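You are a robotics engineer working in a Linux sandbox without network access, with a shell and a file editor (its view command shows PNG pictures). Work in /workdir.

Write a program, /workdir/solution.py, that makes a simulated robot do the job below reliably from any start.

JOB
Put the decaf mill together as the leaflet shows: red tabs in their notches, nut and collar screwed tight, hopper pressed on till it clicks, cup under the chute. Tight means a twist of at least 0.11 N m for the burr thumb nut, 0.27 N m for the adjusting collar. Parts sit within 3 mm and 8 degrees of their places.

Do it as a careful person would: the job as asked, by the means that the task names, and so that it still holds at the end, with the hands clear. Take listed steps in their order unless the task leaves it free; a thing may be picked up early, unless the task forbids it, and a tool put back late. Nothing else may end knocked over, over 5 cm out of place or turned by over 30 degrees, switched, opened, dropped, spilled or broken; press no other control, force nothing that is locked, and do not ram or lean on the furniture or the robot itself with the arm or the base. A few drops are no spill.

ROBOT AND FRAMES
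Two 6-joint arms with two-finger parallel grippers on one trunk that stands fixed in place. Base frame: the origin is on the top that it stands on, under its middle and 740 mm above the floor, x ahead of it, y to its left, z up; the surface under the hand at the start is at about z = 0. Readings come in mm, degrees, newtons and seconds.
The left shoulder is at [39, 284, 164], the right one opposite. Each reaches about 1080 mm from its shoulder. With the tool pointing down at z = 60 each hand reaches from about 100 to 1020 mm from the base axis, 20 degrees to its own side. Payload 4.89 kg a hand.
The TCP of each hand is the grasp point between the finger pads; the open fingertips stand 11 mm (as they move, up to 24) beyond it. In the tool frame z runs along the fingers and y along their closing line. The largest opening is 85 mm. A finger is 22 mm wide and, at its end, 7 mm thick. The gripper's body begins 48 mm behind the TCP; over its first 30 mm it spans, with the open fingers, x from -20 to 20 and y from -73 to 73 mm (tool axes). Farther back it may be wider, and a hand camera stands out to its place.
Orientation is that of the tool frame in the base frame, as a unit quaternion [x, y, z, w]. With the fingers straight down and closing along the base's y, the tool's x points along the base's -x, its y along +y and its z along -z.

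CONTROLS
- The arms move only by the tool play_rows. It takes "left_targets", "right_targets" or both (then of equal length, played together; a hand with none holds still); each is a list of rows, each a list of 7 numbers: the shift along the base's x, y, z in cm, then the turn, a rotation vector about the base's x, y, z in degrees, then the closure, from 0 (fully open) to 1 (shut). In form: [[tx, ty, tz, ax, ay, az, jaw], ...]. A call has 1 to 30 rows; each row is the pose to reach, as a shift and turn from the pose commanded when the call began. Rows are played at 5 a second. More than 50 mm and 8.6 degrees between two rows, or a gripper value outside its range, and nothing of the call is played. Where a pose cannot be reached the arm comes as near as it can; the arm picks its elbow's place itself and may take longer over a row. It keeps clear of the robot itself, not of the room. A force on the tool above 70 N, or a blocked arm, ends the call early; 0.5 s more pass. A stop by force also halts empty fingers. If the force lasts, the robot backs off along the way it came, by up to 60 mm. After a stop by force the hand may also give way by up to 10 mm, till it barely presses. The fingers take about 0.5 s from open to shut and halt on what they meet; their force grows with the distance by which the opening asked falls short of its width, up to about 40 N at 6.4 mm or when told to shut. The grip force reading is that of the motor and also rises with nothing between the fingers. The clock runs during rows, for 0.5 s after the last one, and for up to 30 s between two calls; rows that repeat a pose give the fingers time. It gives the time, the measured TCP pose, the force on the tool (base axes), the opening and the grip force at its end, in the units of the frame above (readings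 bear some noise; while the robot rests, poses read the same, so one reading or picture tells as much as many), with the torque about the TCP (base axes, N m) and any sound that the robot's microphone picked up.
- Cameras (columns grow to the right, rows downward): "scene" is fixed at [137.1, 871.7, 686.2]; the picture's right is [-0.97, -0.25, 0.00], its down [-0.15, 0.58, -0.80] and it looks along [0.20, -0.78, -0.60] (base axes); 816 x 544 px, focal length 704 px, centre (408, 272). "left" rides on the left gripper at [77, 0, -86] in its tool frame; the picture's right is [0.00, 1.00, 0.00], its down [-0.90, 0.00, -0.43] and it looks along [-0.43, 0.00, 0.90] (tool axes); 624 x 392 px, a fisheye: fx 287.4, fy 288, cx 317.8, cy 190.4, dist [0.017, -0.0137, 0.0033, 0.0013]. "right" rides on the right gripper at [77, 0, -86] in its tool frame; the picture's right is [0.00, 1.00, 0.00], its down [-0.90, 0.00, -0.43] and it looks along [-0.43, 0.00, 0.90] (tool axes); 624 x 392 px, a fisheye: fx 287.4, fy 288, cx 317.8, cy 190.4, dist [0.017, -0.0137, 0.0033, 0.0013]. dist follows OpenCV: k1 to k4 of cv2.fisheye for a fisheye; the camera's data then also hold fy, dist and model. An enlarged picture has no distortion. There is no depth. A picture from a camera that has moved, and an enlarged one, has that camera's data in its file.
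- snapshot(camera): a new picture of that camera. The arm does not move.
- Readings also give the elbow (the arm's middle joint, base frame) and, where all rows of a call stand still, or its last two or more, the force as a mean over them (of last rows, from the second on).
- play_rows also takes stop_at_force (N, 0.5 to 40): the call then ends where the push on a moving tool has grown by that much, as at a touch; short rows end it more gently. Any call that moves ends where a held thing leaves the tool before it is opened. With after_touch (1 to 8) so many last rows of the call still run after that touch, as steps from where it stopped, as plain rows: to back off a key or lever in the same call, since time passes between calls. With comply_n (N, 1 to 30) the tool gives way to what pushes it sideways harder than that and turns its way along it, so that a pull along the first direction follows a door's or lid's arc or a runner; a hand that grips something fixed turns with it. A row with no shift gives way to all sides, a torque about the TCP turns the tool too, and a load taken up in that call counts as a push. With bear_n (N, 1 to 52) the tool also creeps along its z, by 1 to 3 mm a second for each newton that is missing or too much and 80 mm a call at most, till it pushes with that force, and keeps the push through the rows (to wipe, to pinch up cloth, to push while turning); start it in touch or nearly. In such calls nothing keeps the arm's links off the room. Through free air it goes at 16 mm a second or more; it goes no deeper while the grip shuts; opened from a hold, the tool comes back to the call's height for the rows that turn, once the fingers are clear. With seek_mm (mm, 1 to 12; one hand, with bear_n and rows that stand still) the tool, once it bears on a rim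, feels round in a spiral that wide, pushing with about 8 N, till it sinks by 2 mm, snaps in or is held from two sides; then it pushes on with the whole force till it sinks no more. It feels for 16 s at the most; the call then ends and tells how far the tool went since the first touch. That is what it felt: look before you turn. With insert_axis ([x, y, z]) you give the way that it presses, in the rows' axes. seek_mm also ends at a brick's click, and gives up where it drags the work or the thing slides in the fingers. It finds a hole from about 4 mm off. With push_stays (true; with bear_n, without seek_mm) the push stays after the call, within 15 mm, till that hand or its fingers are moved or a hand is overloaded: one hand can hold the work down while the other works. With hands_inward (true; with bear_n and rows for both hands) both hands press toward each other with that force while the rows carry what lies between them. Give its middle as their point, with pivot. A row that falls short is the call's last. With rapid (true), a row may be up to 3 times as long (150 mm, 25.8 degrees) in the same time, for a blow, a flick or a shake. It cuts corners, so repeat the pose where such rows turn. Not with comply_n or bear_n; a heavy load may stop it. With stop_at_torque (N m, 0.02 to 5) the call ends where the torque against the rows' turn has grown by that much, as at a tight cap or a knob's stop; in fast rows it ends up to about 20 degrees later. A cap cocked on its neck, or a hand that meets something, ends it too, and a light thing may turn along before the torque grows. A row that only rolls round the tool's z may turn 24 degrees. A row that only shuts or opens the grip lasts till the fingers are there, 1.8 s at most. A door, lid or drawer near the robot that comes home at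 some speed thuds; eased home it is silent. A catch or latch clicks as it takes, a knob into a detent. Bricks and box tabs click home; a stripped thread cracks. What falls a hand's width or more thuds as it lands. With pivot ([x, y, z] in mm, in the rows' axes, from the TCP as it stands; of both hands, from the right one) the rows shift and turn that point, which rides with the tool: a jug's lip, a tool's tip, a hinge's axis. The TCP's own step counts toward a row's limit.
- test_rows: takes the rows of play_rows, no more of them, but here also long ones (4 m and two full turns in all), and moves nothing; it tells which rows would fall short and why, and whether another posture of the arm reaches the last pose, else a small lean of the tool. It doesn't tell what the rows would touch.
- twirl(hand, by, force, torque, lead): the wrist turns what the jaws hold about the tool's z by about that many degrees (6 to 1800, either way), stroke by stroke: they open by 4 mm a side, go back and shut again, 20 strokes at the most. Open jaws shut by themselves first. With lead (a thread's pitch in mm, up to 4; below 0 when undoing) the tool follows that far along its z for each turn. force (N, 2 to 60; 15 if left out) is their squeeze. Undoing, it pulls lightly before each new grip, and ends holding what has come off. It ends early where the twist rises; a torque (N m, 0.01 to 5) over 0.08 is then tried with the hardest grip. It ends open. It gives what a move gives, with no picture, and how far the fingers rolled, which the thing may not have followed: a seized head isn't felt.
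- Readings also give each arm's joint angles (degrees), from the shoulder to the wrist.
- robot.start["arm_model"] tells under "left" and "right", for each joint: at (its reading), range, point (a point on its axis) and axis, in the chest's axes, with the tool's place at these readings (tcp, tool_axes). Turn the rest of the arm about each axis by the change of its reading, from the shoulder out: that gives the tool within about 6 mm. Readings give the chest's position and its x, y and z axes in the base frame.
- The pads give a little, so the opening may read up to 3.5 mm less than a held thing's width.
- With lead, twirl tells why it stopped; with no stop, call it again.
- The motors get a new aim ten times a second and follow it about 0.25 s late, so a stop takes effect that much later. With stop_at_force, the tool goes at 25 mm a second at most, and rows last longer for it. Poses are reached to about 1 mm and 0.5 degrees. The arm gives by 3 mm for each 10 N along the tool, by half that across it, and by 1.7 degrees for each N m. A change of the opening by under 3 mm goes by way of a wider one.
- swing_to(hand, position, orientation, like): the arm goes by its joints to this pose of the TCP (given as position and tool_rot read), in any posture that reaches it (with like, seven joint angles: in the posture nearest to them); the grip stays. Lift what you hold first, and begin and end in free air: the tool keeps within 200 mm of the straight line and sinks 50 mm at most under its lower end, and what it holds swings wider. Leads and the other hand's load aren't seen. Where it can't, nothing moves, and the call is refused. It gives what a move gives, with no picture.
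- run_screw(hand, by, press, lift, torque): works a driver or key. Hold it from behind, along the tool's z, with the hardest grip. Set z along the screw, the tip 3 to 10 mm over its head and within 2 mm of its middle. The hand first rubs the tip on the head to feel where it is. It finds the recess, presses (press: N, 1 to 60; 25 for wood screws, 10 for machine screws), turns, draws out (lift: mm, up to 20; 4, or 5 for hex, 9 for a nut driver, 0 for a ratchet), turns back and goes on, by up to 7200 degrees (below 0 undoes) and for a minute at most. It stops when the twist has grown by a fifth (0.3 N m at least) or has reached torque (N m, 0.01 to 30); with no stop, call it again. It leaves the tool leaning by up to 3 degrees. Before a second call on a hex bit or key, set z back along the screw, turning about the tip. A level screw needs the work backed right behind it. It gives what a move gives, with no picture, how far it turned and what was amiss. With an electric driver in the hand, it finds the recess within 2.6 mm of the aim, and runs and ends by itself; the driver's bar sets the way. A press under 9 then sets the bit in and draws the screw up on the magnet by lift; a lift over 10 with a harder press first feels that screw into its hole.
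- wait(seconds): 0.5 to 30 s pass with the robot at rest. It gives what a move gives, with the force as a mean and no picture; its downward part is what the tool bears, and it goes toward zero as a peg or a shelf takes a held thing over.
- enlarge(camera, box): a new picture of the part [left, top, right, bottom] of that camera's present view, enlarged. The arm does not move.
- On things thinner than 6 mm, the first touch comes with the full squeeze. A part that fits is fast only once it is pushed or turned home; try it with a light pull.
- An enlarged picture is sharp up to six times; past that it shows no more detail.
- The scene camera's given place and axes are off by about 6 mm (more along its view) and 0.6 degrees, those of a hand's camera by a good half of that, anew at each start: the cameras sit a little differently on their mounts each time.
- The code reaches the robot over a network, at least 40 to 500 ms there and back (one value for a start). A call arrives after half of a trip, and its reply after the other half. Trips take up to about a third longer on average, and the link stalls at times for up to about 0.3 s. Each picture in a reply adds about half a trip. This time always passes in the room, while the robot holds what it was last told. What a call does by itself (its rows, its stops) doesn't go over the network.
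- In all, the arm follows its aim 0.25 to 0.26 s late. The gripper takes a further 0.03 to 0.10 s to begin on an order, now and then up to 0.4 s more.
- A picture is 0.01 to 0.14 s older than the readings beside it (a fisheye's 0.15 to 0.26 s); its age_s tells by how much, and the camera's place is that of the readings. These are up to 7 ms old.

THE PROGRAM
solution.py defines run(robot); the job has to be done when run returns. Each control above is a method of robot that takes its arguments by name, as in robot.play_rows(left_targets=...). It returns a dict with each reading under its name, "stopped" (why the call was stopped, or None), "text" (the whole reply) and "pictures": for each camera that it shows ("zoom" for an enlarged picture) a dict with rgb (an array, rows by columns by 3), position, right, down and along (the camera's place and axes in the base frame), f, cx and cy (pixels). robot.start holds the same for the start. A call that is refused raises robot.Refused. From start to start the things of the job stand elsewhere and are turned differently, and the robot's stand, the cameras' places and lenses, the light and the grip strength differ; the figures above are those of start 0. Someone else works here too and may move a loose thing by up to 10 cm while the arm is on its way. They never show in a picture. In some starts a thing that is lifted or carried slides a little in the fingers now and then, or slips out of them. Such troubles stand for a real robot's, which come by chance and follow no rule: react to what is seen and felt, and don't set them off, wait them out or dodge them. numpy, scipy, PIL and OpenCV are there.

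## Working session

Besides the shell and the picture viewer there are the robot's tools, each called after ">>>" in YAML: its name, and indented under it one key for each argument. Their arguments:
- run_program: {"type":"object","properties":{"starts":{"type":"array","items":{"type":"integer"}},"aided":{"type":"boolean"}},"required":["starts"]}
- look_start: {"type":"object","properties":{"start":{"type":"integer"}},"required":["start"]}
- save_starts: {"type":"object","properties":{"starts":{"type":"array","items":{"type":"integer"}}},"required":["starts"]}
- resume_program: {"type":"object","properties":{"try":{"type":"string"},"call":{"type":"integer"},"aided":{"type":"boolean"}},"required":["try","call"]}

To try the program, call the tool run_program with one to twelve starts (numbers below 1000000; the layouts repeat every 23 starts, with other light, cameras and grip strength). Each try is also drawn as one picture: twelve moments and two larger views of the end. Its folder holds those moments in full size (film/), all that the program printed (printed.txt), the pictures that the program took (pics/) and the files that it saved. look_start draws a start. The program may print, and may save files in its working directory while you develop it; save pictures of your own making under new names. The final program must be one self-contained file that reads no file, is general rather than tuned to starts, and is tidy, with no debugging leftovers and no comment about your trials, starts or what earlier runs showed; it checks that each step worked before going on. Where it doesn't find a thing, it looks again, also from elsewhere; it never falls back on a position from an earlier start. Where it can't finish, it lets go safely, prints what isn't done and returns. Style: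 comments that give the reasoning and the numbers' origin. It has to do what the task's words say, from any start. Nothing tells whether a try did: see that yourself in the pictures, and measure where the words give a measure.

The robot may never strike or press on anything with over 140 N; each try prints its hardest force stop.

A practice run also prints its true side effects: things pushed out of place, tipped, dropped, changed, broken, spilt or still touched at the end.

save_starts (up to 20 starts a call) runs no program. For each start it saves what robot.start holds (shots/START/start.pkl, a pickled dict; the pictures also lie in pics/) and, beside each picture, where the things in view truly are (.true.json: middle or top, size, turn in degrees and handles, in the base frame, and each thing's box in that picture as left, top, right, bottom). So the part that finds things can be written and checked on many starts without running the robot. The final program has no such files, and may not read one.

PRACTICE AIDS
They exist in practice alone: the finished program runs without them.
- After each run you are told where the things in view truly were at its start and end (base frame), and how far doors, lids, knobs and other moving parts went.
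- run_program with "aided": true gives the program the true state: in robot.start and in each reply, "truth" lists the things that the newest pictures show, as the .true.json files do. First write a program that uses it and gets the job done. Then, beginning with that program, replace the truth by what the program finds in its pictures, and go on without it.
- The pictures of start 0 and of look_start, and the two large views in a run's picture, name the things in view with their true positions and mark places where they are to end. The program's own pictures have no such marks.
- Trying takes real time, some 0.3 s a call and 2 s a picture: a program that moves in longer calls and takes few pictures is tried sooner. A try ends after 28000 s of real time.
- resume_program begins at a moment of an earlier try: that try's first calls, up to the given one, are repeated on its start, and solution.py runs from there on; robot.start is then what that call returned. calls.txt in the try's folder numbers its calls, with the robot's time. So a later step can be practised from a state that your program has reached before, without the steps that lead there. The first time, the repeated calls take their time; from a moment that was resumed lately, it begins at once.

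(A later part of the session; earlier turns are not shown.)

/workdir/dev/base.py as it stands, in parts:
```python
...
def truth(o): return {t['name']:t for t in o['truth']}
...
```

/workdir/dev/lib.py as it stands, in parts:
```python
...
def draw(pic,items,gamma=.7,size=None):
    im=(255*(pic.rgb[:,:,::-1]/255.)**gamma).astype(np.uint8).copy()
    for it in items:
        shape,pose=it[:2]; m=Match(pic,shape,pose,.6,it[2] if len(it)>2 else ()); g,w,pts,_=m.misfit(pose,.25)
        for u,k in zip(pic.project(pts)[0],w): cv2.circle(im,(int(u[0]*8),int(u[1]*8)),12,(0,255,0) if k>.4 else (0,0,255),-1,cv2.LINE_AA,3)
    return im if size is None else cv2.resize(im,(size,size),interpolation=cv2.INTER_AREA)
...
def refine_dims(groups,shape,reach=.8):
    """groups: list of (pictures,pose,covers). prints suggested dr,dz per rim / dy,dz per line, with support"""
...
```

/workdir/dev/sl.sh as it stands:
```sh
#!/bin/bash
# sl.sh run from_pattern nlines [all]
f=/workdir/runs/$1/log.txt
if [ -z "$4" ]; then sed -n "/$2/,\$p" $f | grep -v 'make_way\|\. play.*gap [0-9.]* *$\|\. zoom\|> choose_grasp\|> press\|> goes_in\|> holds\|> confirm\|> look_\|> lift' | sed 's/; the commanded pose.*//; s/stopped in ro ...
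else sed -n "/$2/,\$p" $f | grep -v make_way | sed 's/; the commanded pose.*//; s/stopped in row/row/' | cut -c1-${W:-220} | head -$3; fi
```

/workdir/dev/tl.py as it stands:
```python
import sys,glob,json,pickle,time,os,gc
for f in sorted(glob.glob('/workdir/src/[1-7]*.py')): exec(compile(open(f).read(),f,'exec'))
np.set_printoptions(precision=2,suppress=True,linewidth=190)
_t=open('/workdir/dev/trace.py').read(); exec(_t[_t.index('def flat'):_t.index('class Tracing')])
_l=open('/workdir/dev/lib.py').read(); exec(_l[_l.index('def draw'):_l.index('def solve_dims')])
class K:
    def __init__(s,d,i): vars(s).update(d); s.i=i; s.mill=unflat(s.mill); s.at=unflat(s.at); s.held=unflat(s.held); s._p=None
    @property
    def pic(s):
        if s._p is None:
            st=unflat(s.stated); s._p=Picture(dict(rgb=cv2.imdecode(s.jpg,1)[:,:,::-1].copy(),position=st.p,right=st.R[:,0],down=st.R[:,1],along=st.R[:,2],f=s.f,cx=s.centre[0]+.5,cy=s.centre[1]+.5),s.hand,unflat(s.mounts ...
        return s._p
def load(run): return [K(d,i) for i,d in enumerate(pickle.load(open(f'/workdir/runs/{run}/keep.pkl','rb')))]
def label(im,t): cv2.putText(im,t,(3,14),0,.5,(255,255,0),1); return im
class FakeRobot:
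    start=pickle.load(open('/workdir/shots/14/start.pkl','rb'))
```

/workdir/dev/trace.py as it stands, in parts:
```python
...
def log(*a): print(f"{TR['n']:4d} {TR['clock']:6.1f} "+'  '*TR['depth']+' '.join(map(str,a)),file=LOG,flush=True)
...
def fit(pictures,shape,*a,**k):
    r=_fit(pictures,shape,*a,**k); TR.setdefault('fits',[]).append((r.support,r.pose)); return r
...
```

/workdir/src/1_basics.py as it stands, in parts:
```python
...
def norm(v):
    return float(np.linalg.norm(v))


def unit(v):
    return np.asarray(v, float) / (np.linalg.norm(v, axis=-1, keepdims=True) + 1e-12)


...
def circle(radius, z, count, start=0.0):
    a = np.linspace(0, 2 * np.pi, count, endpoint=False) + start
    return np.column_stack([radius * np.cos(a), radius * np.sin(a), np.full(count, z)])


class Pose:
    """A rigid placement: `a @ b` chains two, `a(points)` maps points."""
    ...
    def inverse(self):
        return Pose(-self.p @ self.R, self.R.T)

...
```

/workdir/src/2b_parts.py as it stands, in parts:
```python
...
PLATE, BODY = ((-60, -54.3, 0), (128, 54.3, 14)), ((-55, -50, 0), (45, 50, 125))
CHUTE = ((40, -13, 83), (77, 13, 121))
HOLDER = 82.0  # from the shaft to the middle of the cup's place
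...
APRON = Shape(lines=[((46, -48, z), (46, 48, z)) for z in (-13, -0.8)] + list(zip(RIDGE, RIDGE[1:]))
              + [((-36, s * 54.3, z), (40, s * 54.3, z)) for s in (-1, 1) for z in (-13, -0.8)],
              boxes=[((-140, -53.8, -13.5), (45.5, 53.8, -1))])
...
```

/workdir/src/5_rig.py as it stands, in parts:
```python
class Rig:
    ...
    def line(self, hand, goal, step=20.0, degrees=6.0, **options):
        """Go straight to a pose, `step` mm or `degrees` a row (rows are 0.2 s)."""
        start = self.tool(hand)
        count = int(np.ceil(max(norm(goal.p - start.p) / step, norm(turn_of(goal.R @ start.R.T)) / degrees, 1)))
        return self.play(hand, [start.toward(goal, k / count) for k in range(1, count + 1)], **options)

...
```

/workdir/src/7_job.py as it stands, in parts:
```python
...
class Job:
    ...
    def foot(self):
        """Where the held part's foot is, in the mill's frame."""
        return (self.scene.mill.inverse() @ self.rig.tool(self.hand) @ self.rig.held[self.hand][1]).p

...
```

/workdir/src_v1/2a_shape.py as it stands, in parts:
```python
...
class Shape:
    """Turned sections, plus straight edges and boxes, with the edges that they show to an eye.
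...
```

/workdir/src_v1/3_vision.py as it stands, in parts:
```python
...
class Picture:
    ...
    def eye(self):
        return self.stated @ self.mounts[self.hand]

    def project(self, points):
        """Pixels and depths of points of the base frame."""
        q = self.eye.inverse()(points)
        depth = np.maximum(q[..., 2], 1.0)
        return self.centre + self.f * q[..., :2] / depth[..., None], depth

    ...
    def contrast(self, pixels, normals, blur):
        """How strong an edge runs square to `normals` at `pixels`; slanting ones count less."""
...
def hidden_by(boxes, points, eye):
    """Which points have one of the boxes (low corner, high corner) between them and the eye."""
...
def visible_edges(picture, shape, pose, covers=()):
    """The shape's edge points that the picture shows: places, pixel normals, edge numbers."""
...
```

>>> run_program:
  starts: [2,7,11,13]
  aided: true

```text
start 2: the program ran to its end; ended at 1536 s after 715 calls; force stops 0; side effects: none; picture: runs/028_start2/film.png
truly, at the start (base frame, mm): decaf mill middle [345.0, -38.0, 84.0], turned -92.0 degrees; grounds sweeper middle [398.0, 263.0, 15.0], turned -126.0 degrees; cone burr middle [146.0, 75.0, 9.0], turned -5.0 degrees; ring burr middle [173.0, 2.0, 18.0], turned 61.0 degrees; hopper seal middle [267.0, -376.0, 9.0], turned -5.0 degrees; small hopper lid middle [224.0, -160.0, 22.0], turned -1.0 degrees; grounds cup middle [322.0, -170.0, 36.0], turned 112.0 degrees; burr thumb nut middle [368.0, 184.0, 15.0], turned 164.0 degrees; adjusting collar middle [288.0, 216.0, 17.0], turned 63.0 degrees; small hopper middle [441.0, -160.0, 44.0], turned -83.0 degrees; mill fittings board middle [340.0, -250.0, 4.0], turned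 -90.0 degrees; mill leaflet middle [598.0, 256.0, 133.0], turned -94.0 degrees; mill parts board middle [340.0, 170.0, 4.0], turned -90.0 degrees
truly, at the end (base frame, mm): decaf mill middle [345.0, -39.0, 84.0], turned -92.0 degrees; grounds sweeper middle [379.0, -40.0, 132.0], turned -173.0 degrees; cone burr middle [378.0, -40.0, 148.0], turned 7.0 degrees; ring burr middle [379.0, -41.0, 149.0], turned 88.0 degrees; hopper seal middle [378.0, -41.0, 151.0], turned 34.0 degrees; small hopper lid middle [378.0, -40.0, 235.0], turned -3.0 degrees; grounds cup middle [297.0, -37.0, 42.0], turned -120.0 degrees; burr thumb nut middle [379.0, -40.0, 164.0], turned 121.0 degrees; adjusting collar middle [379.0, -40.0, 138.0], turned -2.0 degrees; small hopper middle [379.0, -40.0, 192.0], turned -100.0 degrees; mill leaflet middle [598.0, 256.0, 133.0], turned -94.0 degrees; mill fittings board middle [340.0, -250.0, 4.0], turned -90.0 degrees; mill parts board middle [340.0, 170.0, 4.0], turned -90.0 degrees
grounds sweeper: in place
cone burr: in place
burr thumb nut: in place
ring burr: in place
adjusting collar: it slipped out of the fingers
adjusting collar: it slipped out of the fingers
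adjusting collar: in place
hopper seal: it slipped out of the fingers
hopper seal: in place
small hopper: in place
small hopper lid: in place
grounds cup: it is not seen to sit in its place
grounds cup: it slipped out of the fingers
grounds cup: the mill is not where it was
grounds cup: in place
The mill is put together.

start 7: the program ran to its end; ended at 987 s after 438 calls; force stops 0; side effects: none; picture: runs/028_start7/film.png
truly, at the start (base frame, mm): decaf mill middle [340.0, 10.0, 84.0], turned -90.0 degrees; grounds sweeper middle [268.0, 100.0, 15.0], turned 93.0 degrees; cone burr middle [142.0, 222.0, 9.0], turned 155.0 degrees; ring burr middle [346.0, 144.0, 26.0], turned -169.0 degrees; hopper seal middle [196.0, -280.0, 9.0], turned 6.0 degrees; small hopper lid middle [296.0, -299.0, 22.0], turned 76.0 degrees; grounds cup middle [497.0, -36.0, 28.0], turned 38.0 degrees; burr thumb nut middle [144.0, 288.0, 7.0], turned -168.0 degrees; adjusting collar middle [243.0, 378.0, 9.0], turned 92.0 degrees; small hopper middle [450.0, -239.0, 44.0], turned 38.0 degrees; mill leaflet middle [612.0, 345.0, 133.0], turned -90.0 degrees; mill fittings board middle [340.0, -200.0, 4.0], turned -90.0 degrees; mill parts board middle [339.0, 204.0, 4.0], turned -90.0 degrees
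truly, at the end (base frame, mm): decaf mill middle [340.0, 10.0, 84.0], turned -90.0 degrees; grounds sweeper middle [373.0, 10.0, 132.0], turned 78.0 degrees; cone burr middle [374.0, 10.0, 148.0], turned 135.0 degrees; ring burr middle [374.0, 10.0, 149.0], turned 90.0 degrees; hopper seal middle [374.0, 10.0, 151.0], turned 2.0 degrees; small hopper lid middle [374.0, 11.0, 235.0], turned 122.0 degrees; grounds cup middle [293.0, 10.0, 42.0], turned -66.0 degrees; burr thumb nut middle [374.0, 10.0, 164.0], turned 149.0 degrees; adjusting collar middle [374.0, 10.0, 138.0], turned 46.0 degrees; small hopper middle [374.0, 10.0, 192.0], turned 83.0 degrees; mill leaflet middle [612.0, 345.0, 133.0], turned -90.0 degrees; mill fittings board middle [340.0, -200.0, 4.0], turned -90.0 degrees; mill parts board middle [339.0, 204.0, 4.0], turned -90.0 degrees
grounds sweeper: in place
cone burr: in place
burr thumb nut: in place
ring burr: in place
adjusting collar: in place
hopper seal: in place
small hopper: in place
small hopper lid: in place
grounds cup: in place
The mill is put together.

start 11: the program ran to its end; ended at 1055 s after 493 calls; force stops 0; side effects: none; picture: runs/028_start11/film.png
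truly, at the start (base frame, mm): decaf mill middle [328.0, -43.0, 84.0], turned -88.0 degrees; grounds sweeper middle [468.0, -27.0, 7.0], turned -102.0 degrees; cone burr middle [287.0, 137.0, 17.0], turned -18.0 degrees; ring burr middle [356.0, 187.0, 26.0], turned -16.0 degrees; hopper seal middle [166.0, -63.0, 5.0], turned -92.0 degrees; small hopper lid middle [276.0, -366.0, 20.0], turned 122.0 degrees; grounds cup middle [232.0, 69.0, 36.0], turned -21.0 degrees; burr thumb nut middle [323.0, 303.0, 7.0], turned 58.0 degrees; adjusting collar middle [155.0, 166.0, 9.0], turned 33.0 degrees; small hopper middle [461.0, -172.0, 44.0], turned 55.0 degrees; mill leaflet middle [600.0, 258.0, 133.0], turned -88.0 degrees; mill fittings board middle [340.0, -250.0, 4.0], turned -90.0 degrees
truly, at the end (base frame, mm): decaf mill middle [328.0, -44.0, 84.0], turned -88.0 degrees; grounds sweeper middle [361.0, -43.0, 132.0], turned 139.0 degrees; cone burr middle [362.0, -43.0, 148.0], turned -43.0 degrees; ring burr middle [362.0, -43.0, 149.0], turned -89.0 degrees; hopper seal middle [361.0, -43.0, 151.0], turned -106.0 degrees; small hopper lid middle [362.0, -43.0, 235.0], turned 138.0 degrees; grounds cup middle [281.0, -45.0, 42.0], turned 26.0 degrees; burr thumb nut middle [362.0, -43.0, 164.0], turned -156.0 degrees; adjusting collar middle [362.0, -43.0, 138.0], turned 17.0 degrees; small hopper middle [362.0, -43.0, 192.0], turned 71.0 degrees; mill leaflet middle [600.0, 258.0, 133.0], turned -88.0 degrees; mill fittings board middle [340.0, -250.0, 4.0], turned -90.0 degrees; mill parts board middle [340.0, 170.0, 4.0], turned -90.0 degrees
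grounds sweeper: in place
cone burr: in place
burr thumb nut: in place
ring burr: in place
adjusting collar: in place
hopper seal: in place
small hopper: in place
small hopper lid: in place
grounds cup: in place
The mill is put together.

start 13: the program ran to its end; ended at 987 s after 443 calls; force stops 0; side effects: none; picture: runs/028_start13/film.png
truly, at the start (base frame, mm): decaf mill middle [460.0, -66.0, 84.0], turned 88.0 degrees; grounds sweeper middle [138.0, -189.0, 7.0], turned 80.0 degrees; cone burr middle [424.0, 251.0, 17.0], turned -40.0 degrees; ring burr middle [333.0, 323.0, 18.0], turned -97.0 degrees; hopper seal middle [166.0, 0.0, 5.0], turned 55.0 degrees; small hopper lid middle [356.0, -255.0, 22.0], turned -101.0 degrees; grounds cup middle [177.0, -98.0, 28.0], turned 175.0 degrees; burr thumb nut middle [383.0, 32.0, 7.0], turned -2.0 degrees; adjusting collar middle [291.0, 114.0, 17.0], turned -28.0 degrees; small hopper middle [551.0, -316.0, 36.0], turned 144.0 degrees; mill leaflet middle [614.0, 218.0, 133.0], turned -91.0 degrees; mill parts board middle [331.0, 172.0, 4.0], turned -88.0 degrees; mill fittings board middle [333.0, -259.0, 4.0], turned -92.0 degrees
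truly, at the end (base frame, mm): decaf mill middle [460.0, -67.0, 84.0], turned 88.0 degrees; grounds sweeper middle [426.0, -66.0, 132.0], turned 108.0 degrees; cone burr middle [425.0, -66.0, 148.0], turned -90.0 degrees; ring burr middle [425.0, -65.0, 149.0], turned 88.0 degrees; hopper seal middle [425.0, -66.0, 151.0], turned 70.0 degrees; small hopper lid middle [425.0, -65.0, 235.0], turned -73.0 degrees; grounds cup middle [509.0, -69.0, 42.0], turned -52.0 degrees; burr thumb nut middle [426.0, -66.0, 164.0], turned -31.0 degrees; adjusting collar middle [426.0, -66.0, 138.0], turned -59.0 degrees; small hopper middle [426.0, -66.0, 192.0], turned 172.0 degrees; mill fittings board middle [333.0, -259.0, 4.0], turned -92.0 degrees; mill leaflet middle [614.0, 218.0, 133.0], turned -91.0 degrees; mill parts board middle [331.0, 172.0, 4.0], turned -88.0 degrees
grounds sweeper: in place
cone burr: in place
burr thumb nut: in place
ring burr: in place
adjusting collar: in place
hopper seal: in place
small hopper: in place
small hopper lid: in place
grounds cup: in place
The mill is put together.
```

View /workdir/runs/028_start2/film.png

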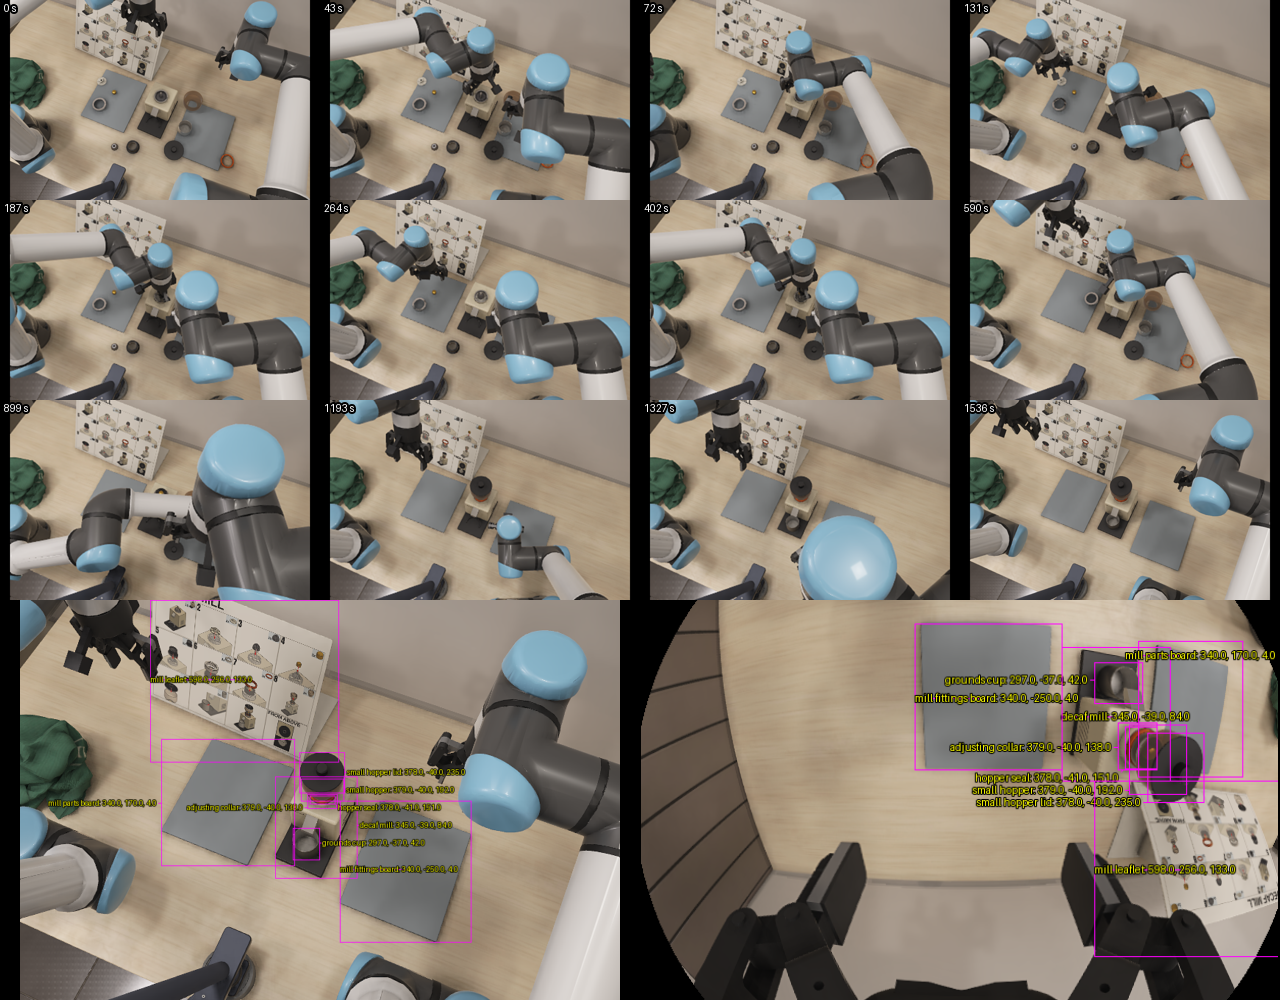

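```bash
cd /workdir && ls runs/028_start2 && W=190 dev/sl.sh 028_start2 '===== cup' 90
```

```text
calls.txt
cp_collar225.pkl
cp_collar251.pkl
cp_collar305.pkl
cp_cone106.pkl
cp_cup531.pkl
cp_cup582.pkl
cp_cup629.pkl
cp_cup670.pkl
cp_hopper457.pkl
cp_lid492.pkl
cp_nut144.pkl
cp_ring186.pkl
cp_seal370.pkl
cp_seal396.pkl
film
film.png
keep.pkl
log.txt
pics
printed.txt
solution.py
 531 1152.9 ===== cup531
 531 1152.9 > take cup
 531 1152.9     = right local [-3.  -0.8 49.5] lean 18 merit 6.3 [4.1s]
 531 1152.9   > examine right cup
 537 1167.5     = cup foot [ 321.7 -169.8    8. ] tilt 0.0 err [-0.3  0.2 -0.5] tt 0 sup 0.70 0.70 0.74 0.39 0.24 [2.3s]
 537 1167.5     = right local [-3.  -0.8 49.5] lean 18 merit 11.3 [3.6s]
 539 1178.7   > allows right
 540 1178.7     . test every row is in reach
 540 1178.7     = True [0.0s]
 543 1183.5     = cup foot [ 321.8 -169.9    8. ] tilt 0.0 err [-0.2  0.1 -0.5] tt 0 sup 0.76 0.69 [0.3s]
 552 1194.4   = held [12.4  0.  47.7] axis [-30.5   0.  -95.2] | cup foot [ 321.8 -169.9    8. ] tilt 0.2 err [-0.2 -0.  -0.5] tt 0 misjudged [-0.3 -0.   0.4] [10.8s]
 554 1197.7 > serve
 557 1204.0     = mill [379.3 -40.9   0. ] head 178.0 err [ 0.3 -0.7] dyaw -0.0 sup 0.78 0.77 0.78 0.49 0.66 [0.9s]
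 558 1204.0     = held [11.8 -0.1 47.2] axis [-30.3   0.1 -95.3] | cup foot [ 292.5 -149.2  138.5] tilt 47.5 err [ 0.2 -0.1  1.1] tt 48 sup 0.72 0.73 0.50 0.54 [0.4s]
 561 1210.9     = held [11.8 -0.1 46.9] axis [-30.    0.1 -95.4] | cup foot [266.7 -34.7 120. ] tilt 0.3 err [-0.4  0.2  0.5] tt 0 sup 0.69 0.74 0.74 0.50 [0.5s]
 567 1222.5   . play_ r 7 {'stop_at_force': 3} p [294.5 -37.7  64.5] F [-0.6  0.4 -0.2] gap 53.5 STOP row 5 (right hand): the force on the tool changed by as much as was asked
 568 1239.7     . play_ r 8 {'bear_n': 8, 'seek_mm': 4} p [286.  -39.1  63.1] F [3.2 0.2 7.2] gap 53.3  the right tool went since the first touch: [-8.7, -1.5, -0.1]
 569 1240.6     = foot [90.3  1.4 14.9] [0.0s]
 569 1240.6   = foot [90.3  1.4 14.9] [2.6s]
 569 1240.6 > let_go
 572 1244.4 > inspect right cup
 576 1248.3   = False 0.21:[ 0.8 -1.   0.2]/3.8 true cup foot [297.3 -38.   14. ] tilt 0.0 err [ 9.3  1.  -0.5] tt 0 [0.3s]
 576 1248.3 > inspect left cup
 580 1256.8   = False 0.17:[ 0.2 -0.4 -0.3]/1.8 true cup foot [297.3 -38.   14. ] tilt 0.0 err [ 9.3  1.  -0.5] tt 0 [0.6s]
 580 1256.8 > recover
 581 1258.7   . wait r 0 {'seconds': 1.0} p [  69.6 -221.2  627.4] F [ 0.   0.1 -0.6] gap 85.1  
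 581 1258.7   > let_go
 582 1259.6 ===== cup582
 582 1259.6 > seek cup True False
 582 1259.6   > survey cup True
 598 1276.3     = mill [379.3 -40.9   0. ] head 178.0 err [ 0.3 -0.7] dyaw -0.0 boards 2 chances [array([288. , -38. ,  12.4]), array([389.9, -90.6,  27.1]), array([620. ,  78.9,  55.6])]
                        cup foot [288.  -38.   12.4] tilt 0.0 err [ 0.   1.  -2.1] tt 0 [37.9s]
 598 1276.3   > examine right cup
 604 1315.8     = cup foot [288.4 -39.3  14. ] tilt 0.0 err [ 0.4 -0.3 -0.5] tt 0 sup 0.54 0.76 0.76 0.65 0.46 0.38 [2.4s]
 604 1315.8 > take cup
 604 1315.8     = left local [-2.7  1.5 49.5] lean 18 merit 3.7 [4.2s]
 604 1315.8   > examine left cup
 611 1336.2     = cup foot [288.4 -39.2  14. ] tilt 0.0 err [ 0.4 -0.2 -0.5] tt 0 sup 0.69 0.69 0.56 0.69 0.56 [3.0s]
 611 1336.2     = left local [-2.7  1.5 49.5] lean 18 merit 8.7 [4.4s]
 613 1346.5   > allows left
 614 1346.5     . test every row is in reach
 614 1346.5     = True [0.0s]
 617 1351.3     = cup foot [288.4 -39.1  14. ] tilt 0.0 err [ 0.4 -0.1 -0.5] tt 0 sup 0.74 0.67 [0.3s]
 624 1360.2   = held [12.7  0.  48.4] axis [-31.3  -0.  -95. ] | cup foot [288.4 -39.3  14. ] tilt 0.1 err [ 0.4 -0.2 -0.5] tt 0 misjudged [-0.6  0.   0.9] [12.5s]
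 627 1365.2   . play_ l 5  p [264.5 -36.8 163.6] F [ 0.3  0.3 -0.2] gap 0.0 STOP row 5 (left hand): the held thing left the tool
 627 1365.2   !! Trouble it slipped out of the fingers
 627 1365.2 > recover
 628 1366.9   . wait l 0 {'seconds': 1.0} p [264.5 -36.9 163.5] F [ 0.1  1.4 -0.3] gap 0.0  
 628 1366.9   > let_go
 629 1368.2 ===== cup629
 629 1368.2 > seek cup True True
 629 1368.2   > find_on_mill cup
 636 1381.8     = cup foot [262.  -35.4  14. ] tilt 0.0 err [ 0.  -0.4 -0.5] tt 0 sup 0.16 0.14 0.12 0.65 0.77 0.22 [4.6s]
 636 1381.8 > take cup
 636 1381.8     = right local [-2.2  2.2 49.5] lean 18 merit 3.3 [5.0s]
 636 1381.8   > examine right cup
 642 1397.7     = cup foot [262.1 -35.4  14. ] tilt 0.0 err [ 0.1 -0.4 -0.5] tt 0 sup 0.76 0.76 0.71 0.76 0.76 [2.6s]
 642 1397.7     = right local [-2.2  2.2 49.5] lean 18 merit 8.3 [4.7s]
 644 1407.3   > allows right
 645 1407.3     . test every row is in reach
 645 1407.3     = True [0.0s]
 648 1412.1     = cup foot [262.1 -35.4  14. ] tilt 0.0 err [ 0.1 -0.4 -0.5] tt 0 sup 0.81 0.77 [0.2s]
 657 1423.0   = held [12.6 -0.  48.1] axis [-31.2   0.  -95. ] | cup foot [262.4 -35.1  14. ] tilt 0.1 err [ 0.4 -0.1 -0.5] tt 0 misjudged [-0.1 -0.   0.1] [13.2s]
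 659 1426.5 > serve
 662 1432.2     !! Trouble the mill is not where it was
 662 1432.2   !! Trouble the mill is not where it was
 662 1432.2 > recover
 663 1434.4   . wait r 0 {'seconds': 1.0} p [262.8 -89.9 177.7] F [ 0.3  0.1 -1.1] gap 54.0  
 664 1435.4   > set_down
 667 1445.6     . play_ r 13 {'stop_at_force': 3} p [ 296.7 -242.8   57.7] F [-1.1 -0.3  0.5] gap 53.4 STOP row 9 (right hand): the force on the tool changed by as much as was asked
 667 1445.6     > let_go
 670 1449.4 ===== cup670
 670 1449.4 > take cup
 670 1449.4     = right local [ 2.2 -2.2 49.5] lean 18 merit 5.9 [4.1s]
 670 1449.4   > examine right cup
 677 1461.9     = cup foot [ 295.1 -244.6    8. ] tilt 0.0 err [ 0.1  0.4 -0.5] tt 0 sup 0.28 0.73 0.73 0.65 0.39 0.73 [2.5s]
 677 1461.9     = right local [ 2.2 -2.2 49.5] lean 18 merit 10.9 [4.3s]
 679 1476.0   > allows right
 680 1476.0     . test every row is in reach
 680 1476.0     = True [0.0s]
 683 1480.7     = cup foot [ 295.  -244.6    8. ] tilt 0.0 err [ 0.   0.4 -0.5] tt 0 sup 0.75 0.71 [0.2s]
 691 1490.4   = held [12.9 -0.  48.9] axis [-30.6  -0.  -95.2] | cup foot [ 294.8 -244.9    7.9] tilt 0.0 err [-0.3  0.1 -0.6] tt 0 misjudged [-0.2 -0.   0.3] [11.9s]
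 693 1494.0 > serve
 696 1499.6     = mill [379.2 -40.4   0. ] head 178.1 err [ 0.2 -0.3] dyaw 0.1 sup 0.74 0.75 0.74 0.66 0.55 [0.9s]
 697 1499.6     = held [12.6  0.  48.3] axis [-30.4  -0.3 -95.3] | cup foot [236.1 -51.6 129.8] tilt 17.6 err [-0.8 -0.2 -0. ] tt 18 sup 0.77 0.77 0.78 0.69 [0.6s]
 700 1508.7     = held [12.6  0.1 48.3] axis [-30.5  -0.5 -95.2] | cup foot [266.1 -37.2 118. ] tilt 0.3 err [ 0.2 -0.3  0.5] tt 0 sup 0.73 0.71 0.73 0.55 [0.5s]
 706 1520.6   . play_ r 8 {'stop_at_force': 3} p [294.3 -36.7  64.7] F [-0.1  0.2  0.5] gap 53.9 STOP row 7 (right hand): the force on the tool changed by as much as was asked
 706 1520.6   = foot [82.5 -0.5 14.8] [2.5s]
 706 1520.6 > let_go
 709 1524.4 > inspect right cup
```

```bash
cd /workdir && cat > dev/sum.py <<'EOF'
import sys,re,glob
# compact summary of trace logs
for run in sys.argv[1:]:
    print('#',run)
    L=open(f'/workdir/runs/{run}/log.txt').read().split('\n')
    stack=[];line=''
    for l in L:
        m=re.match(r'\s*(\d+)\s+([\d.]+) ( *)(.*)',l)
        if not m: continue
        n,t,ind,s=m.groups(); d=len(ind)//2
        if s.startswith('> '): stack=stack[:d]+[s.split()[1]]; continue
        top=stack[d-1] if 0<d<=len(stack) else ''
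        if s.startswith('====='): print(line); line=s[6:]+':'; continue
        if s.startswith('!! Trouble'):
            if not line.endswith(s[11:]+'!'): line+=' !'+s[11:]+'!'
            continue
        if s.startswith('!! '): line+=' '+s[:60]; continue
        if not s.startswith('= '): continue
        e=re.search(r'err \[([^\]]*)\]',s); e=','.join(e.group(1).split()) if e else ''
        sup=re.search(r'sup ([\d. ]*)',s); sup=sup.group(1).split() if sup else []
        if top=='calibrate': line+=f' cal({e} {sup[-1]})'
        elif top=='confirm': line+=f' cf({e} {sup[-1]})'
        elif top=='take': line+=' mj'+','.join(re.search(r'misjudged \[([^\]]*)\]',s).group(1).split())
        elif top in('look_at_mill','look_at_holder'): line+=f' mill({e} {sup[-1]})'
        elif top=='look_in_hand': line+=f' ih({e})'
        elif top=='holds': line+=' holds'+s[2]
        elif top=='goes_in': line+=' in'+s[2]+re.search(r'([-\d.]+) *\]',s).group(1)
        elif top in('drive_home','serve'): line+=' foot['+','.join(re.search(r'foot \[([^\]]*)\]',s).group(1).split())+']'
        elif top=='inspect': line+=' insp'+s[2]+re.search(r' ([\d.]+):',s).group(1)
        elif top=='allows' and 'False' in s: line+=' NOTALLOWED'
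    print(line)
EOF
python3 dev/sum.py 028_start2 028_start7 028_start11 028_start13
```

```text
# 028_start2

sweeper0: cal(0.1,-0.3 0.61) cal(0.1,-0.5 0.59) cf(0.,0.,-0.1 0.80) mj-0.4,0.,0.6 mill(0.,-0.3 0.68) ih(-0.1,0.7,-0.1) inT124.8 foot[-0.1,0.,124.8] inspT0.77
cone106: cf(-0.,-0.3,-0. 0.61) mj-0.4,0.,0.6 mill(0.2,-0.3 0.65) ih(0.1,0.6,-0.6) inT138.6 foot[0.,-0.5,138.6] inspT0.49
nut144: cf(0.1,0.,0.3 0.57) mj-0.7,0.,0.9 mill(-0.,-0.1 0.60) ih(-0.1,0.,-0.7) holdsT inT164. foot[0.2,-0.8,155.9] inspT0.51
ring186: cf(-0.,0.2,-0.2 0.61) mj-0.5,0.,0.7 mill(0.1,-0. 0.59) ih(0.2,0.8,0.2) inT131.8 foot[0.3,-0.2,131.8] inspT0.71
collar225: cf(0.,-0.,-0.2 0.77) mj0.,-0.,-0. !it slipped out of the fingers!
collar251: cf(0.1,-0.2,-0.2 0.80) mj-0.2,0.,0.2 !it slipped out of the fingers!
collar305: cf(0.3,-0.6,-0.2 0.80) mj0.6,0.,-0.9 mill(-0.2,-0.4 0.58) ih(0.5,-0.1,0.3) holdsT inT133.3 foot[-0.5,0.1,130.] inspT0.67
seal370: cf(-0.3,0.1,-0.5 0.64) mj-0.1,0.,0.1 !it slipped out of the fingers!
seal396: cf(0.1,-0.5,-0.5 0.71) mj0.4,0.,-0.6 mill(-0.6,0.3 0.62) ih(0.4,0.5,-0.2) inT146.5 foot[0.1,0.1,146.5] inspT0.68
hopper457: cf(-0.1,0.1,0. 0.31) mj-0.1,-0.,0.2 mill(1.,0.8 0.38) ih(0.3,0.3,-0.6) inT155.8 foot[0.8,0.6,155.8]
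lid492: cf(0.1,-0.1,-0.8 0.68) mj-0.2,-0.,0.3 mill(-0.5,0.2 0.50) ih(0.6,0.2,0.3) inT221.2 foot[0.,0.1,221.2] inspT0.77
cup531: cf(-0.2,0.1,-0.5 0.69) mj-0.3,-0.,0.4 mill(0.3,-0.7 0.66) ih(0.2,-0.1,1.1) ih(-0.4,0.2,0.5) foot[90.3,1.4,14.9] inspF0.21 inspF0.17
cup582: cf(0.4,-0.1,-0.5 0.67) mj-0.6,0.,0.9 !it slipped out of the fingers!
cup629: cf(0.1,-0.4,-0.5 0.77) mj-0.1,-0.,0.1 !the mill is not where it was!
cup670: cf(0.,0.4,-0.5 0.71) mj-0.2,-0.,0.3 mill(0.2,-0.3 0.55) ih(-0.8,-0.2,-0.) ih(0.2,-0.3,0.5) foot[82.5,-0.5,14.8] inspT0.74
# 028_start7

sweeper0: cal(0.,-0. 0.63) cal(0.,-0.2 0.58) cf(-0.,0.,-0.1 0.80) mj-0.1,0.,0.2 mill(-0.1,-0.2 0.76) ih(-0.3,-0.8,-1.3) inT123.7 foot[-0.2,0.8,123.7] inspT0.78
cone108: cf(0.1,-0.3,0. 0.65) mj-0.1,0.,0.2 mill(0.1,0.2 0.64) ih(-0.2,-0.8,-0.6) inT138.7 foot[-0.2,0.2,138.7] inspT0.57
nut149: cf(-0.4,-0.3,0.3 0.53) mj-0.5,0.,0.7 mill(0.1,-0.1 0.60) ih(-0.2,-0.6,-0.3) holdsT inT164.8 foot[0.3,0.4,159.] inspT0.52
ring194: cf(0.4,-0.4,-0.2 0.67) mj0.3,-0.,-0.5 mill(0.,-0.1 0.57) ih(0.3,0.2,0.2) inT130.8 foot[-0.2,0.3,130.8] inspT0.73
collar237: cf(-0.3,-0.3,-0.2 0.73) mj0.2,-0.,-0.3 mill(0.1,-0.2 0.68) ih(0.7,0.1,-0.2) holdsT inT132.9 foot[-0.1,-0.5,130.7] inspT0.69
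seal279: cf(-0.1,0.,-0.1 0.70) mj-0.2,0.,0.3 mill(-0.1,-0.2 0.67) ih(0.,-0.4,-0.4) inT146.7 foot[-0.,0.1,146.7] inspT0.66
hopper319: cf(0.1,0.1,-0. 0.26) mj-0.7,0.,1.1 mill(-0.3,-0.1 0.62) ih(0.4,-0.1,-0.1) inT156.2 foot[-0.4,0.2,156.2]
lid356: cf(-0.1,-0.,-0.7 0.69) mj-0.9,0.,1.3 mill(0.2,-0. 0.49) ih(-1.,-0.9,-1.) inT221.2 foot[0.8,-0.3,221.2] inspT0.74
cup396: cf(0.2,0.8,-0.5 0.64) mj-0.8,0.,1.1 mill(0.4,-1.4 0.59) ih(0.4,-0.5,-0.) ih(-0.8,-0.3,-0.1) foot[82.3,-1.,14.4] inspT0.72
# 028_start11

sweeper0: cal(0.,-0.2 0.60) cal(0.1,-0.6 0.54) cf(-0.4,0.,-0.2 0.72) mj-0.1,0.,0.2 mill(0.1,-0.3 0.62) ih(1.5,0.5,-1.) inT124.5 foot[-0.8,-0.4,124.5] inspT0.74
cone107: cf(0.2,0.2,0. 0.60) mj0.3,0.,-0.4 mill(-0.2,-0.5 0.60) ih(0.1,0.,-0.4) inT138.6 foot[-0.6,-0.5,138.6] inspT0.49
nut151: cf(0.,0.2,-0.2 0.58) mj0.1,-0.,-0.2
nut181: cf(0.2,0.2,-0.4 0.52) mj-0.2,0.,0.3
nut209: cf(0.5,0.4,0.3 0.57) mj-0.1,-0.,0.2 mill(0.,-0.3 0.60) ih(0.1,-0.6,-0.5) holdsT inT164.1 foot[0.1,0.1,156.2] inspT0.54
ring252: cf(0.2,-0.1,-0.2 0.70) mj0.5,0.,-0.8 mill(0.3,-0.4 0.59) ih(0.,-0.6,-0.1) inT131. foot[-0.1,0.5,131.] inspT0.75
collar292: cf(0.7,0.2,-0.2 0.68) mj0.4,0.,-0.5 mill(0.6,-0.5 0.65) ih(0.6,-0.8,-0.2) holdsT inT132.8 foot[0.8,0.2,129.1] inspT0.72
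seal330: cf(0.2,-0.5,-0.5 0.70) mj-0.1,0.,0.1 mill(-0.3,0.3 0.65) ih(0.3,0.4,0.2) inT146.7 foot[0.1,-0.1,146.7] inspT0.65
hopper370: cf(0.,-0.1,-0. 0.27) mj-0.5,0.,0.8 mill(-0.4,0.5 0.63) ih(0.3,0.3,-0.7) inT156.1 foot[-0.2,-0.1,156.1]
lid404: cf(0.4,0.4,-0.8 0.57) mj-0.5,-0.,0.7 mill(-0.1,0.4 0.51) ih(0.1,0.4,-0.8) inT221.1 foot[-0.2,-0.1,221.1] inspF0.73 inspT0.70
cup449: cf(0.3,-0.,-0.5 0.69) mj-0.2,-0.,0.2 mill(0.1,1.5 0.53) ih(-0.5,-0.3,0.1) ih(-0.3,0.5,0.6) foot[81.6,0.3,14.7] inspT0.74
# 028_start13

sweeper0: cal(-0.,-0.7 0.61) cal(0.,-0.4 0.63) cf(0.3,-0.1,-0.2 0.75) mj-0.,0.,0. mill(0.1,-0.7 0.78) ih(-0.2,-0.,0.1) inT125.2 foot[0.3,-0.7,125.2] inspT0.80
cone106: cf(-0.3,0.,0. 0.65) mj0.2,-0.,-0.3 mill(0.2,-0.7 0.68) ih(0.1,-0.5,-0.4) inT138.6 foot[0.3,-0.5,138.6] inspT0.51
nut144: cf(-0.4,0.2,0.3 0.55) mj-0.2,0.,0.3 mill(-0.,-0.9 0.61) ih(0.4,-0.7,-1.2) holdsT inT164. foot[-1.9,5.1,154.1] inspT0.55
ring191: cf(0.3,-0.2,-0.2 0.69) mj0.3,-0.,-0.4 mill(-0.1,-0. 0.60) ih(0.2,-0.3,0.4) inT131.5 foot[-0.3,1.,131.5] inspT0.75
collar233: cf(-0.6,-0.1,-0.2 0.80) mj0.4,-0.,-0.6 mill(-0.6,0.4 0.59) ih(0.2,-0.9,0.3) holdsT inT133. foot[0.1,-0.5,129.7] inspT0.72
seal275: cf(-0.2,-0.1,-0.4 0.69) mj-0.1,0.,0.2 mill(-0.1,-0.2 0.58) ih(-0.1,-0.3,-0.3) inT146.7 foot[-1.3,0.3,146.7] inspT0.70
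hopper318: cf(-0.1,-0.1,0. 0.30) mj-0.9,0.,1.3 mill(-0.8,0.3 0.56) ih(-2.7,-1.4,2.) inT158. foot[-1.5,-1.,158.]
lid356: cf(-0.4,-0.3,-0.8 0.71) mj-0.9,0.,1.3 mill(-0.3,0.2 0.44) ih(-0.2,0.2,-0.4) inT220.7 foot[-1.1,-0.,220.7] inspT0.75
cup395: cf(-0.1,-0.5,-0.5 0.58) mj-0.9,0.,1.3 mill(3.5,-0.1 0.59) ih(-0.9,-0.3,-0.5) ih(0.6,-0.3,0.2) foot[80.4,-0.4,14.5] inspT0.58
```

```bash
cd /workdir && sed -n '/^def draw/,/^def solve_dims/p' dev/lib.py && cat > /tmp/a1.py <<'EOF'
exec(open('/workdir/dev/tl.py').read())
ims=[]
for run in ['028_start2','028_start7','028_start11','028_start13']:
    for k in load(run):
        if 'look_at_holder' in k.why:
            t=k.truth['mill']
            place=k.mill@Pose((HOLDER,0,14))
            print(run,k.n,k.mill.p,t['centre'],t['yaw'],k.pic.eye.p)
            im=draw(k.pic,[(APRON,place)]) if 0 else k.pic.rgb.copy()
            p,_,_=visible_edges(k.pic,APRON,place)
            for x,y in k.pic.project(p)[0]: cv2.circle(im,(int(round(x)),int(round(y))),1,(0,255,0),-1)
            ims.append(label(im,f'{run} {k.n}'))
g=lambda im:(255*(im/255.)**0.6).astype(np.uint8)
ims=[cv2.resize(g(i),(520,520)) for i in ims]
cv2.imwrite('/workdir/view/a.jpg',np.vstack([np.hstack(ims[:3]),np.hstack(ims[3:6])])[:,:,::-1])
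EOF
python3 /tmp/a1.py
```

```text
def draw(pic,items,gamma=.7,size=None):
    im=(255*(pic.rgb[:,:,::-1]/255.)**gamma).astype(np.uint8).copy()
    for it in items:
        shape,pose=it[:2]; m=Match(pic,shape,pose,.6,it[2] if len(it)>2 else ()); g,w,pts,_=m.misfit(pose,.25)
        for u,k in zip(pic.project(pts)[0],w): cv2.circle(im,(int(u[0]*8),int(u[1]*8)),12,(0,255,0) if k>.4 else (0,0,255),-1,cv2.LINE_AA,3)
    return im if size is None else cv2.resize(im,(size,size),interpolation=cv2.INTER_AREA)
def sheet(path,ims,cols):
    ims=list(ims); ims+=[ims[0]*0]*(-len(ims)%cols)
    cv2.imwrite(path,np.vstack([np.hstack(ims[i:i+cols]) for i in range(0,len(ims),cols)]),[1,92])
def refine_dims(groups,shape,reach=.8):
    """groups: list of (pictures,pose,covers). prints suggested dr,dz per rim / dy,dz per line, with support"""
    data={}
    for pics,pose,cov in groups:
        for p in pics:
            m=Match(p,shape,pose,reach,cov); g,w,pts,sl=m.misfit(pose,reach*.5); sl=sl@pose.R; w2=m.misfit(pose,.25)[1]
            rad=unit(m.local*[1,1,0])
            for n in np.unique(m.numbers):
                k=m.numbers==n
                if len(shape.rims)<=n<len(shape.rims)+len(shape.lines): J=sl[k]
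                else: J=np.column_stack([np.sum(sl[k]*rad[k],1),sl[k,2]])
                data.setdefault(n,[]).append((J,g[k],w[k],w2[k]))
    al=shape.rims+shape.lines+shape.walls
    for n in sorted(data):
        J,g,w,w2=(np.concatenate(x) for x in zip(*data[n]))
        d=np.linalg.solve(J.T@(J*w[:,None])+np.eye(J.shape[1])*.5,J.T@(g*w)); print(n,al[n],'n',len(g),'sup %.2f'%w2.mean(),'d',d)
def solve_dims(make,d,groups,reaches,calibrate=True,spread=[10,10,.01,.01,.01,.01],free=None):
028_start2 557 [378.51 -40.2   -0.  ] [345.0, -39.0, 84.0] -92.0 [ 295.88 -158.71  283.64]
028_start2 662 [379.26 -40.9    0.  ] [345.0, -39.0, 84.0] -92.0 [276.6  -15.83 261.34]
028_start2 696 [379.26 -40.9    0.  ] [345.0, -39.0, 84.0] -92.0 [295.47 -30.6  261.67]
028_start7 421 [374.21   9.99  -0.  ] [340.0, 10.0, 84.0] -90.0 [289.1   -5.96 275.4 ]
028_start11 473 [361.85 -42.65   0.  ] [328.0, -44.0, 84.0] -88.0 [278.11  76.72 290.29]
028_start13 425 [425.74 -65.7   -0.  ] [460.0, -67.0, 84.0] 88.0 [505.38 -73.06 253.32]
```

View /workdir/view/a.jpg

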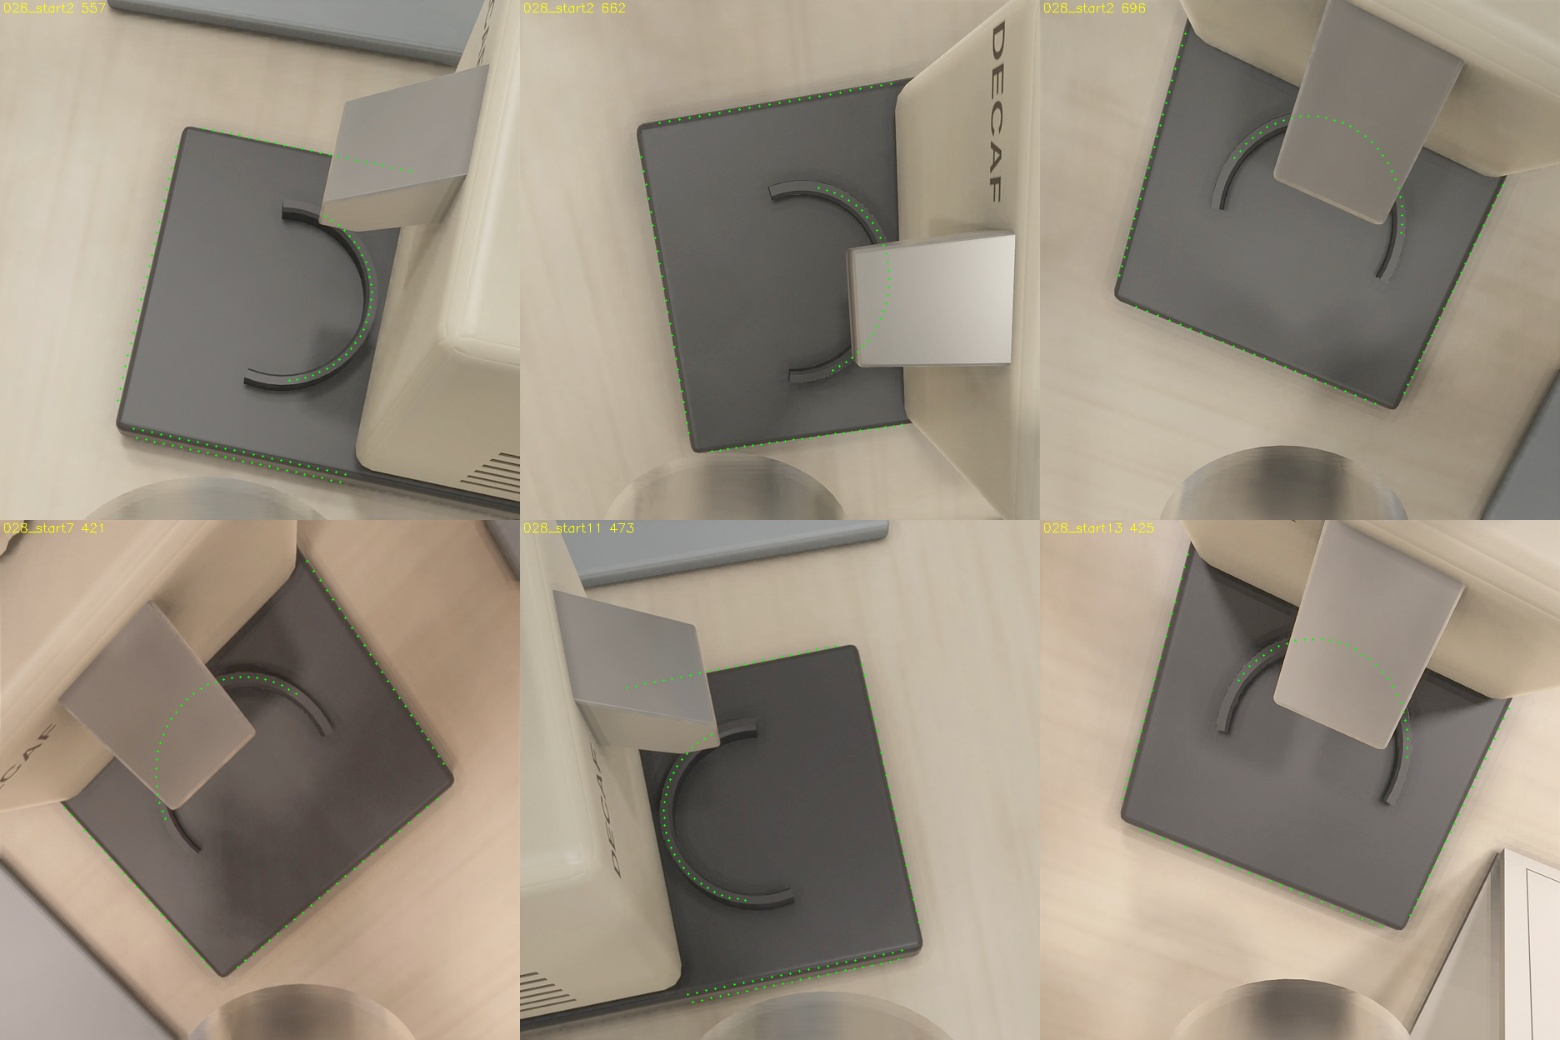

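```bash
cd /workdir && cat > /tmp/a2.py <<'EOF'
exec(open('/workdir/dev/tl.py').read())
from scipy.optimize import minimize
ks=[k for run in ['028_start2','028_start7','028_start11','028_start13'] for k in load(run) if 'look_at_holder' in k.why]
# register on the plate's edges only
EDGE=Shape(lines=[((46,-48,z),(46,48,z)) for z in (-13,-0.8)]+[((-36,s*54.3,z),(40,s*54.3,z)) for s in (-1,1) for z in (-13,-.8)],boxes=APRON.boxes+[np.array(b)-[82,0,14] for b in (BODY,CHUTE)])
poses=[]
for k in ks:
    place=k.mill@Pose((82,0,14)); f=fit([k.pic],EDGE,place,[2,2,.1,.01,.01,1],(2,1,.7)); poses.append(f.pose)
    print((place.inverse()@f.pose).p,f.support)
refine_dims([([k.pic],p,()) for k,p in zip(ks,poses)],EDGE)
# contrast as function of r,z,cx
def sc(r,z,cx):
    a=np.radians(np.linspace(92,268,80)); P=np.column_stack([cx+r*np.cos(a),r*np.sin(a),0*a+z]); T=np.column_stack([-np.sin(a),np.cos(a),0*a]); tot=[]
    for k,p in zip(ks,poses):
        vis=~hidden_by(EDGE.boxes[1:],P,p.inverse()(k.pic.eye.p))
        u=k.pic.project(p(P))[0]; al=unit(k.pic.project(p(P+.1*T))[0]-u)
        c=k.pic.contrast(u,al[:,::-1]*[1,-1],1.4)[vis]; tot.append(c**2/(c**2+.06**2))
    return np.concatenate(tot).mean()
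res=[(sc(r,z,cx),r,z,cx) for r in np.arange(26,34,.4) for z in np.arange(-1,9,.5) for cx in np.arange(-3,3.1,.5)]
res.sort(reverse=True); out=[]
for s in res:
    if all(norm(np.subtract(s[1:],o[1:]))>2 for o in out): out.append(s)
    if len(out)>7: break
print(np.array(out))
EOF
python3 /tmp/a2.py; ls start0/pics; ls pics | head
```

```text
[-0.77  1.17 -0.02] 0.8102107154363812
[ 0.18 -0.54  0.11] 0.7007242819660822
[ 0.08 -0.27  0.14] 0.7782750245635315
[-0.15  0.25 -0.08] 0.8616563591990377
[-0.21 -1.    0.04] 0.6261579006791579
[-0.7  -0.02 -0.13] 0.8164505767446066
1 ((46, -48, -0.8), (46, 48, -0.8)) n 144 sup 0.97 d [-0.   -0.   -0.03]
2 ((-36, -54.3, -13), (40, -54.3, -13)) n 24 sup 0.43 d [-0.    0.02  0.  ]
3 ((-36, -54.3, -0.8), (40, -54.3, -0.8)) n 134 sup 0.87 d [-0.   -0.05 -0.2 ]
4 ((-36, 54.3, -13), (40, 54.3, -13)) n 24 sup 0.66 d [ 0.   -0.18  0.04]
5 ((-36, 54.3, -0.8), (40, 54.3, -0.8)) n 135 sup 0.67 d [0.   0.04 0.26]
[[ 0.89 28.4   6.    0.5 ]
 [ 0.87 28.8   8.    0.5 ]
 [ 0.84 29.2   0.    0.  ]
 [ 0.82 31.2   8.5   0.5 ]
 [ 0.82 29.2   8.    2.5 ]
 [ 0.82 26.8   3.5  -1.5 ]
 [ 0.81 29.6   2.5   1.  ]
 [ 0.8  29.6  -1.    2.  ]]
000_left.json
000_left.png
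000_right.json
000_right.png
000_scene.json
000_scene.png
```

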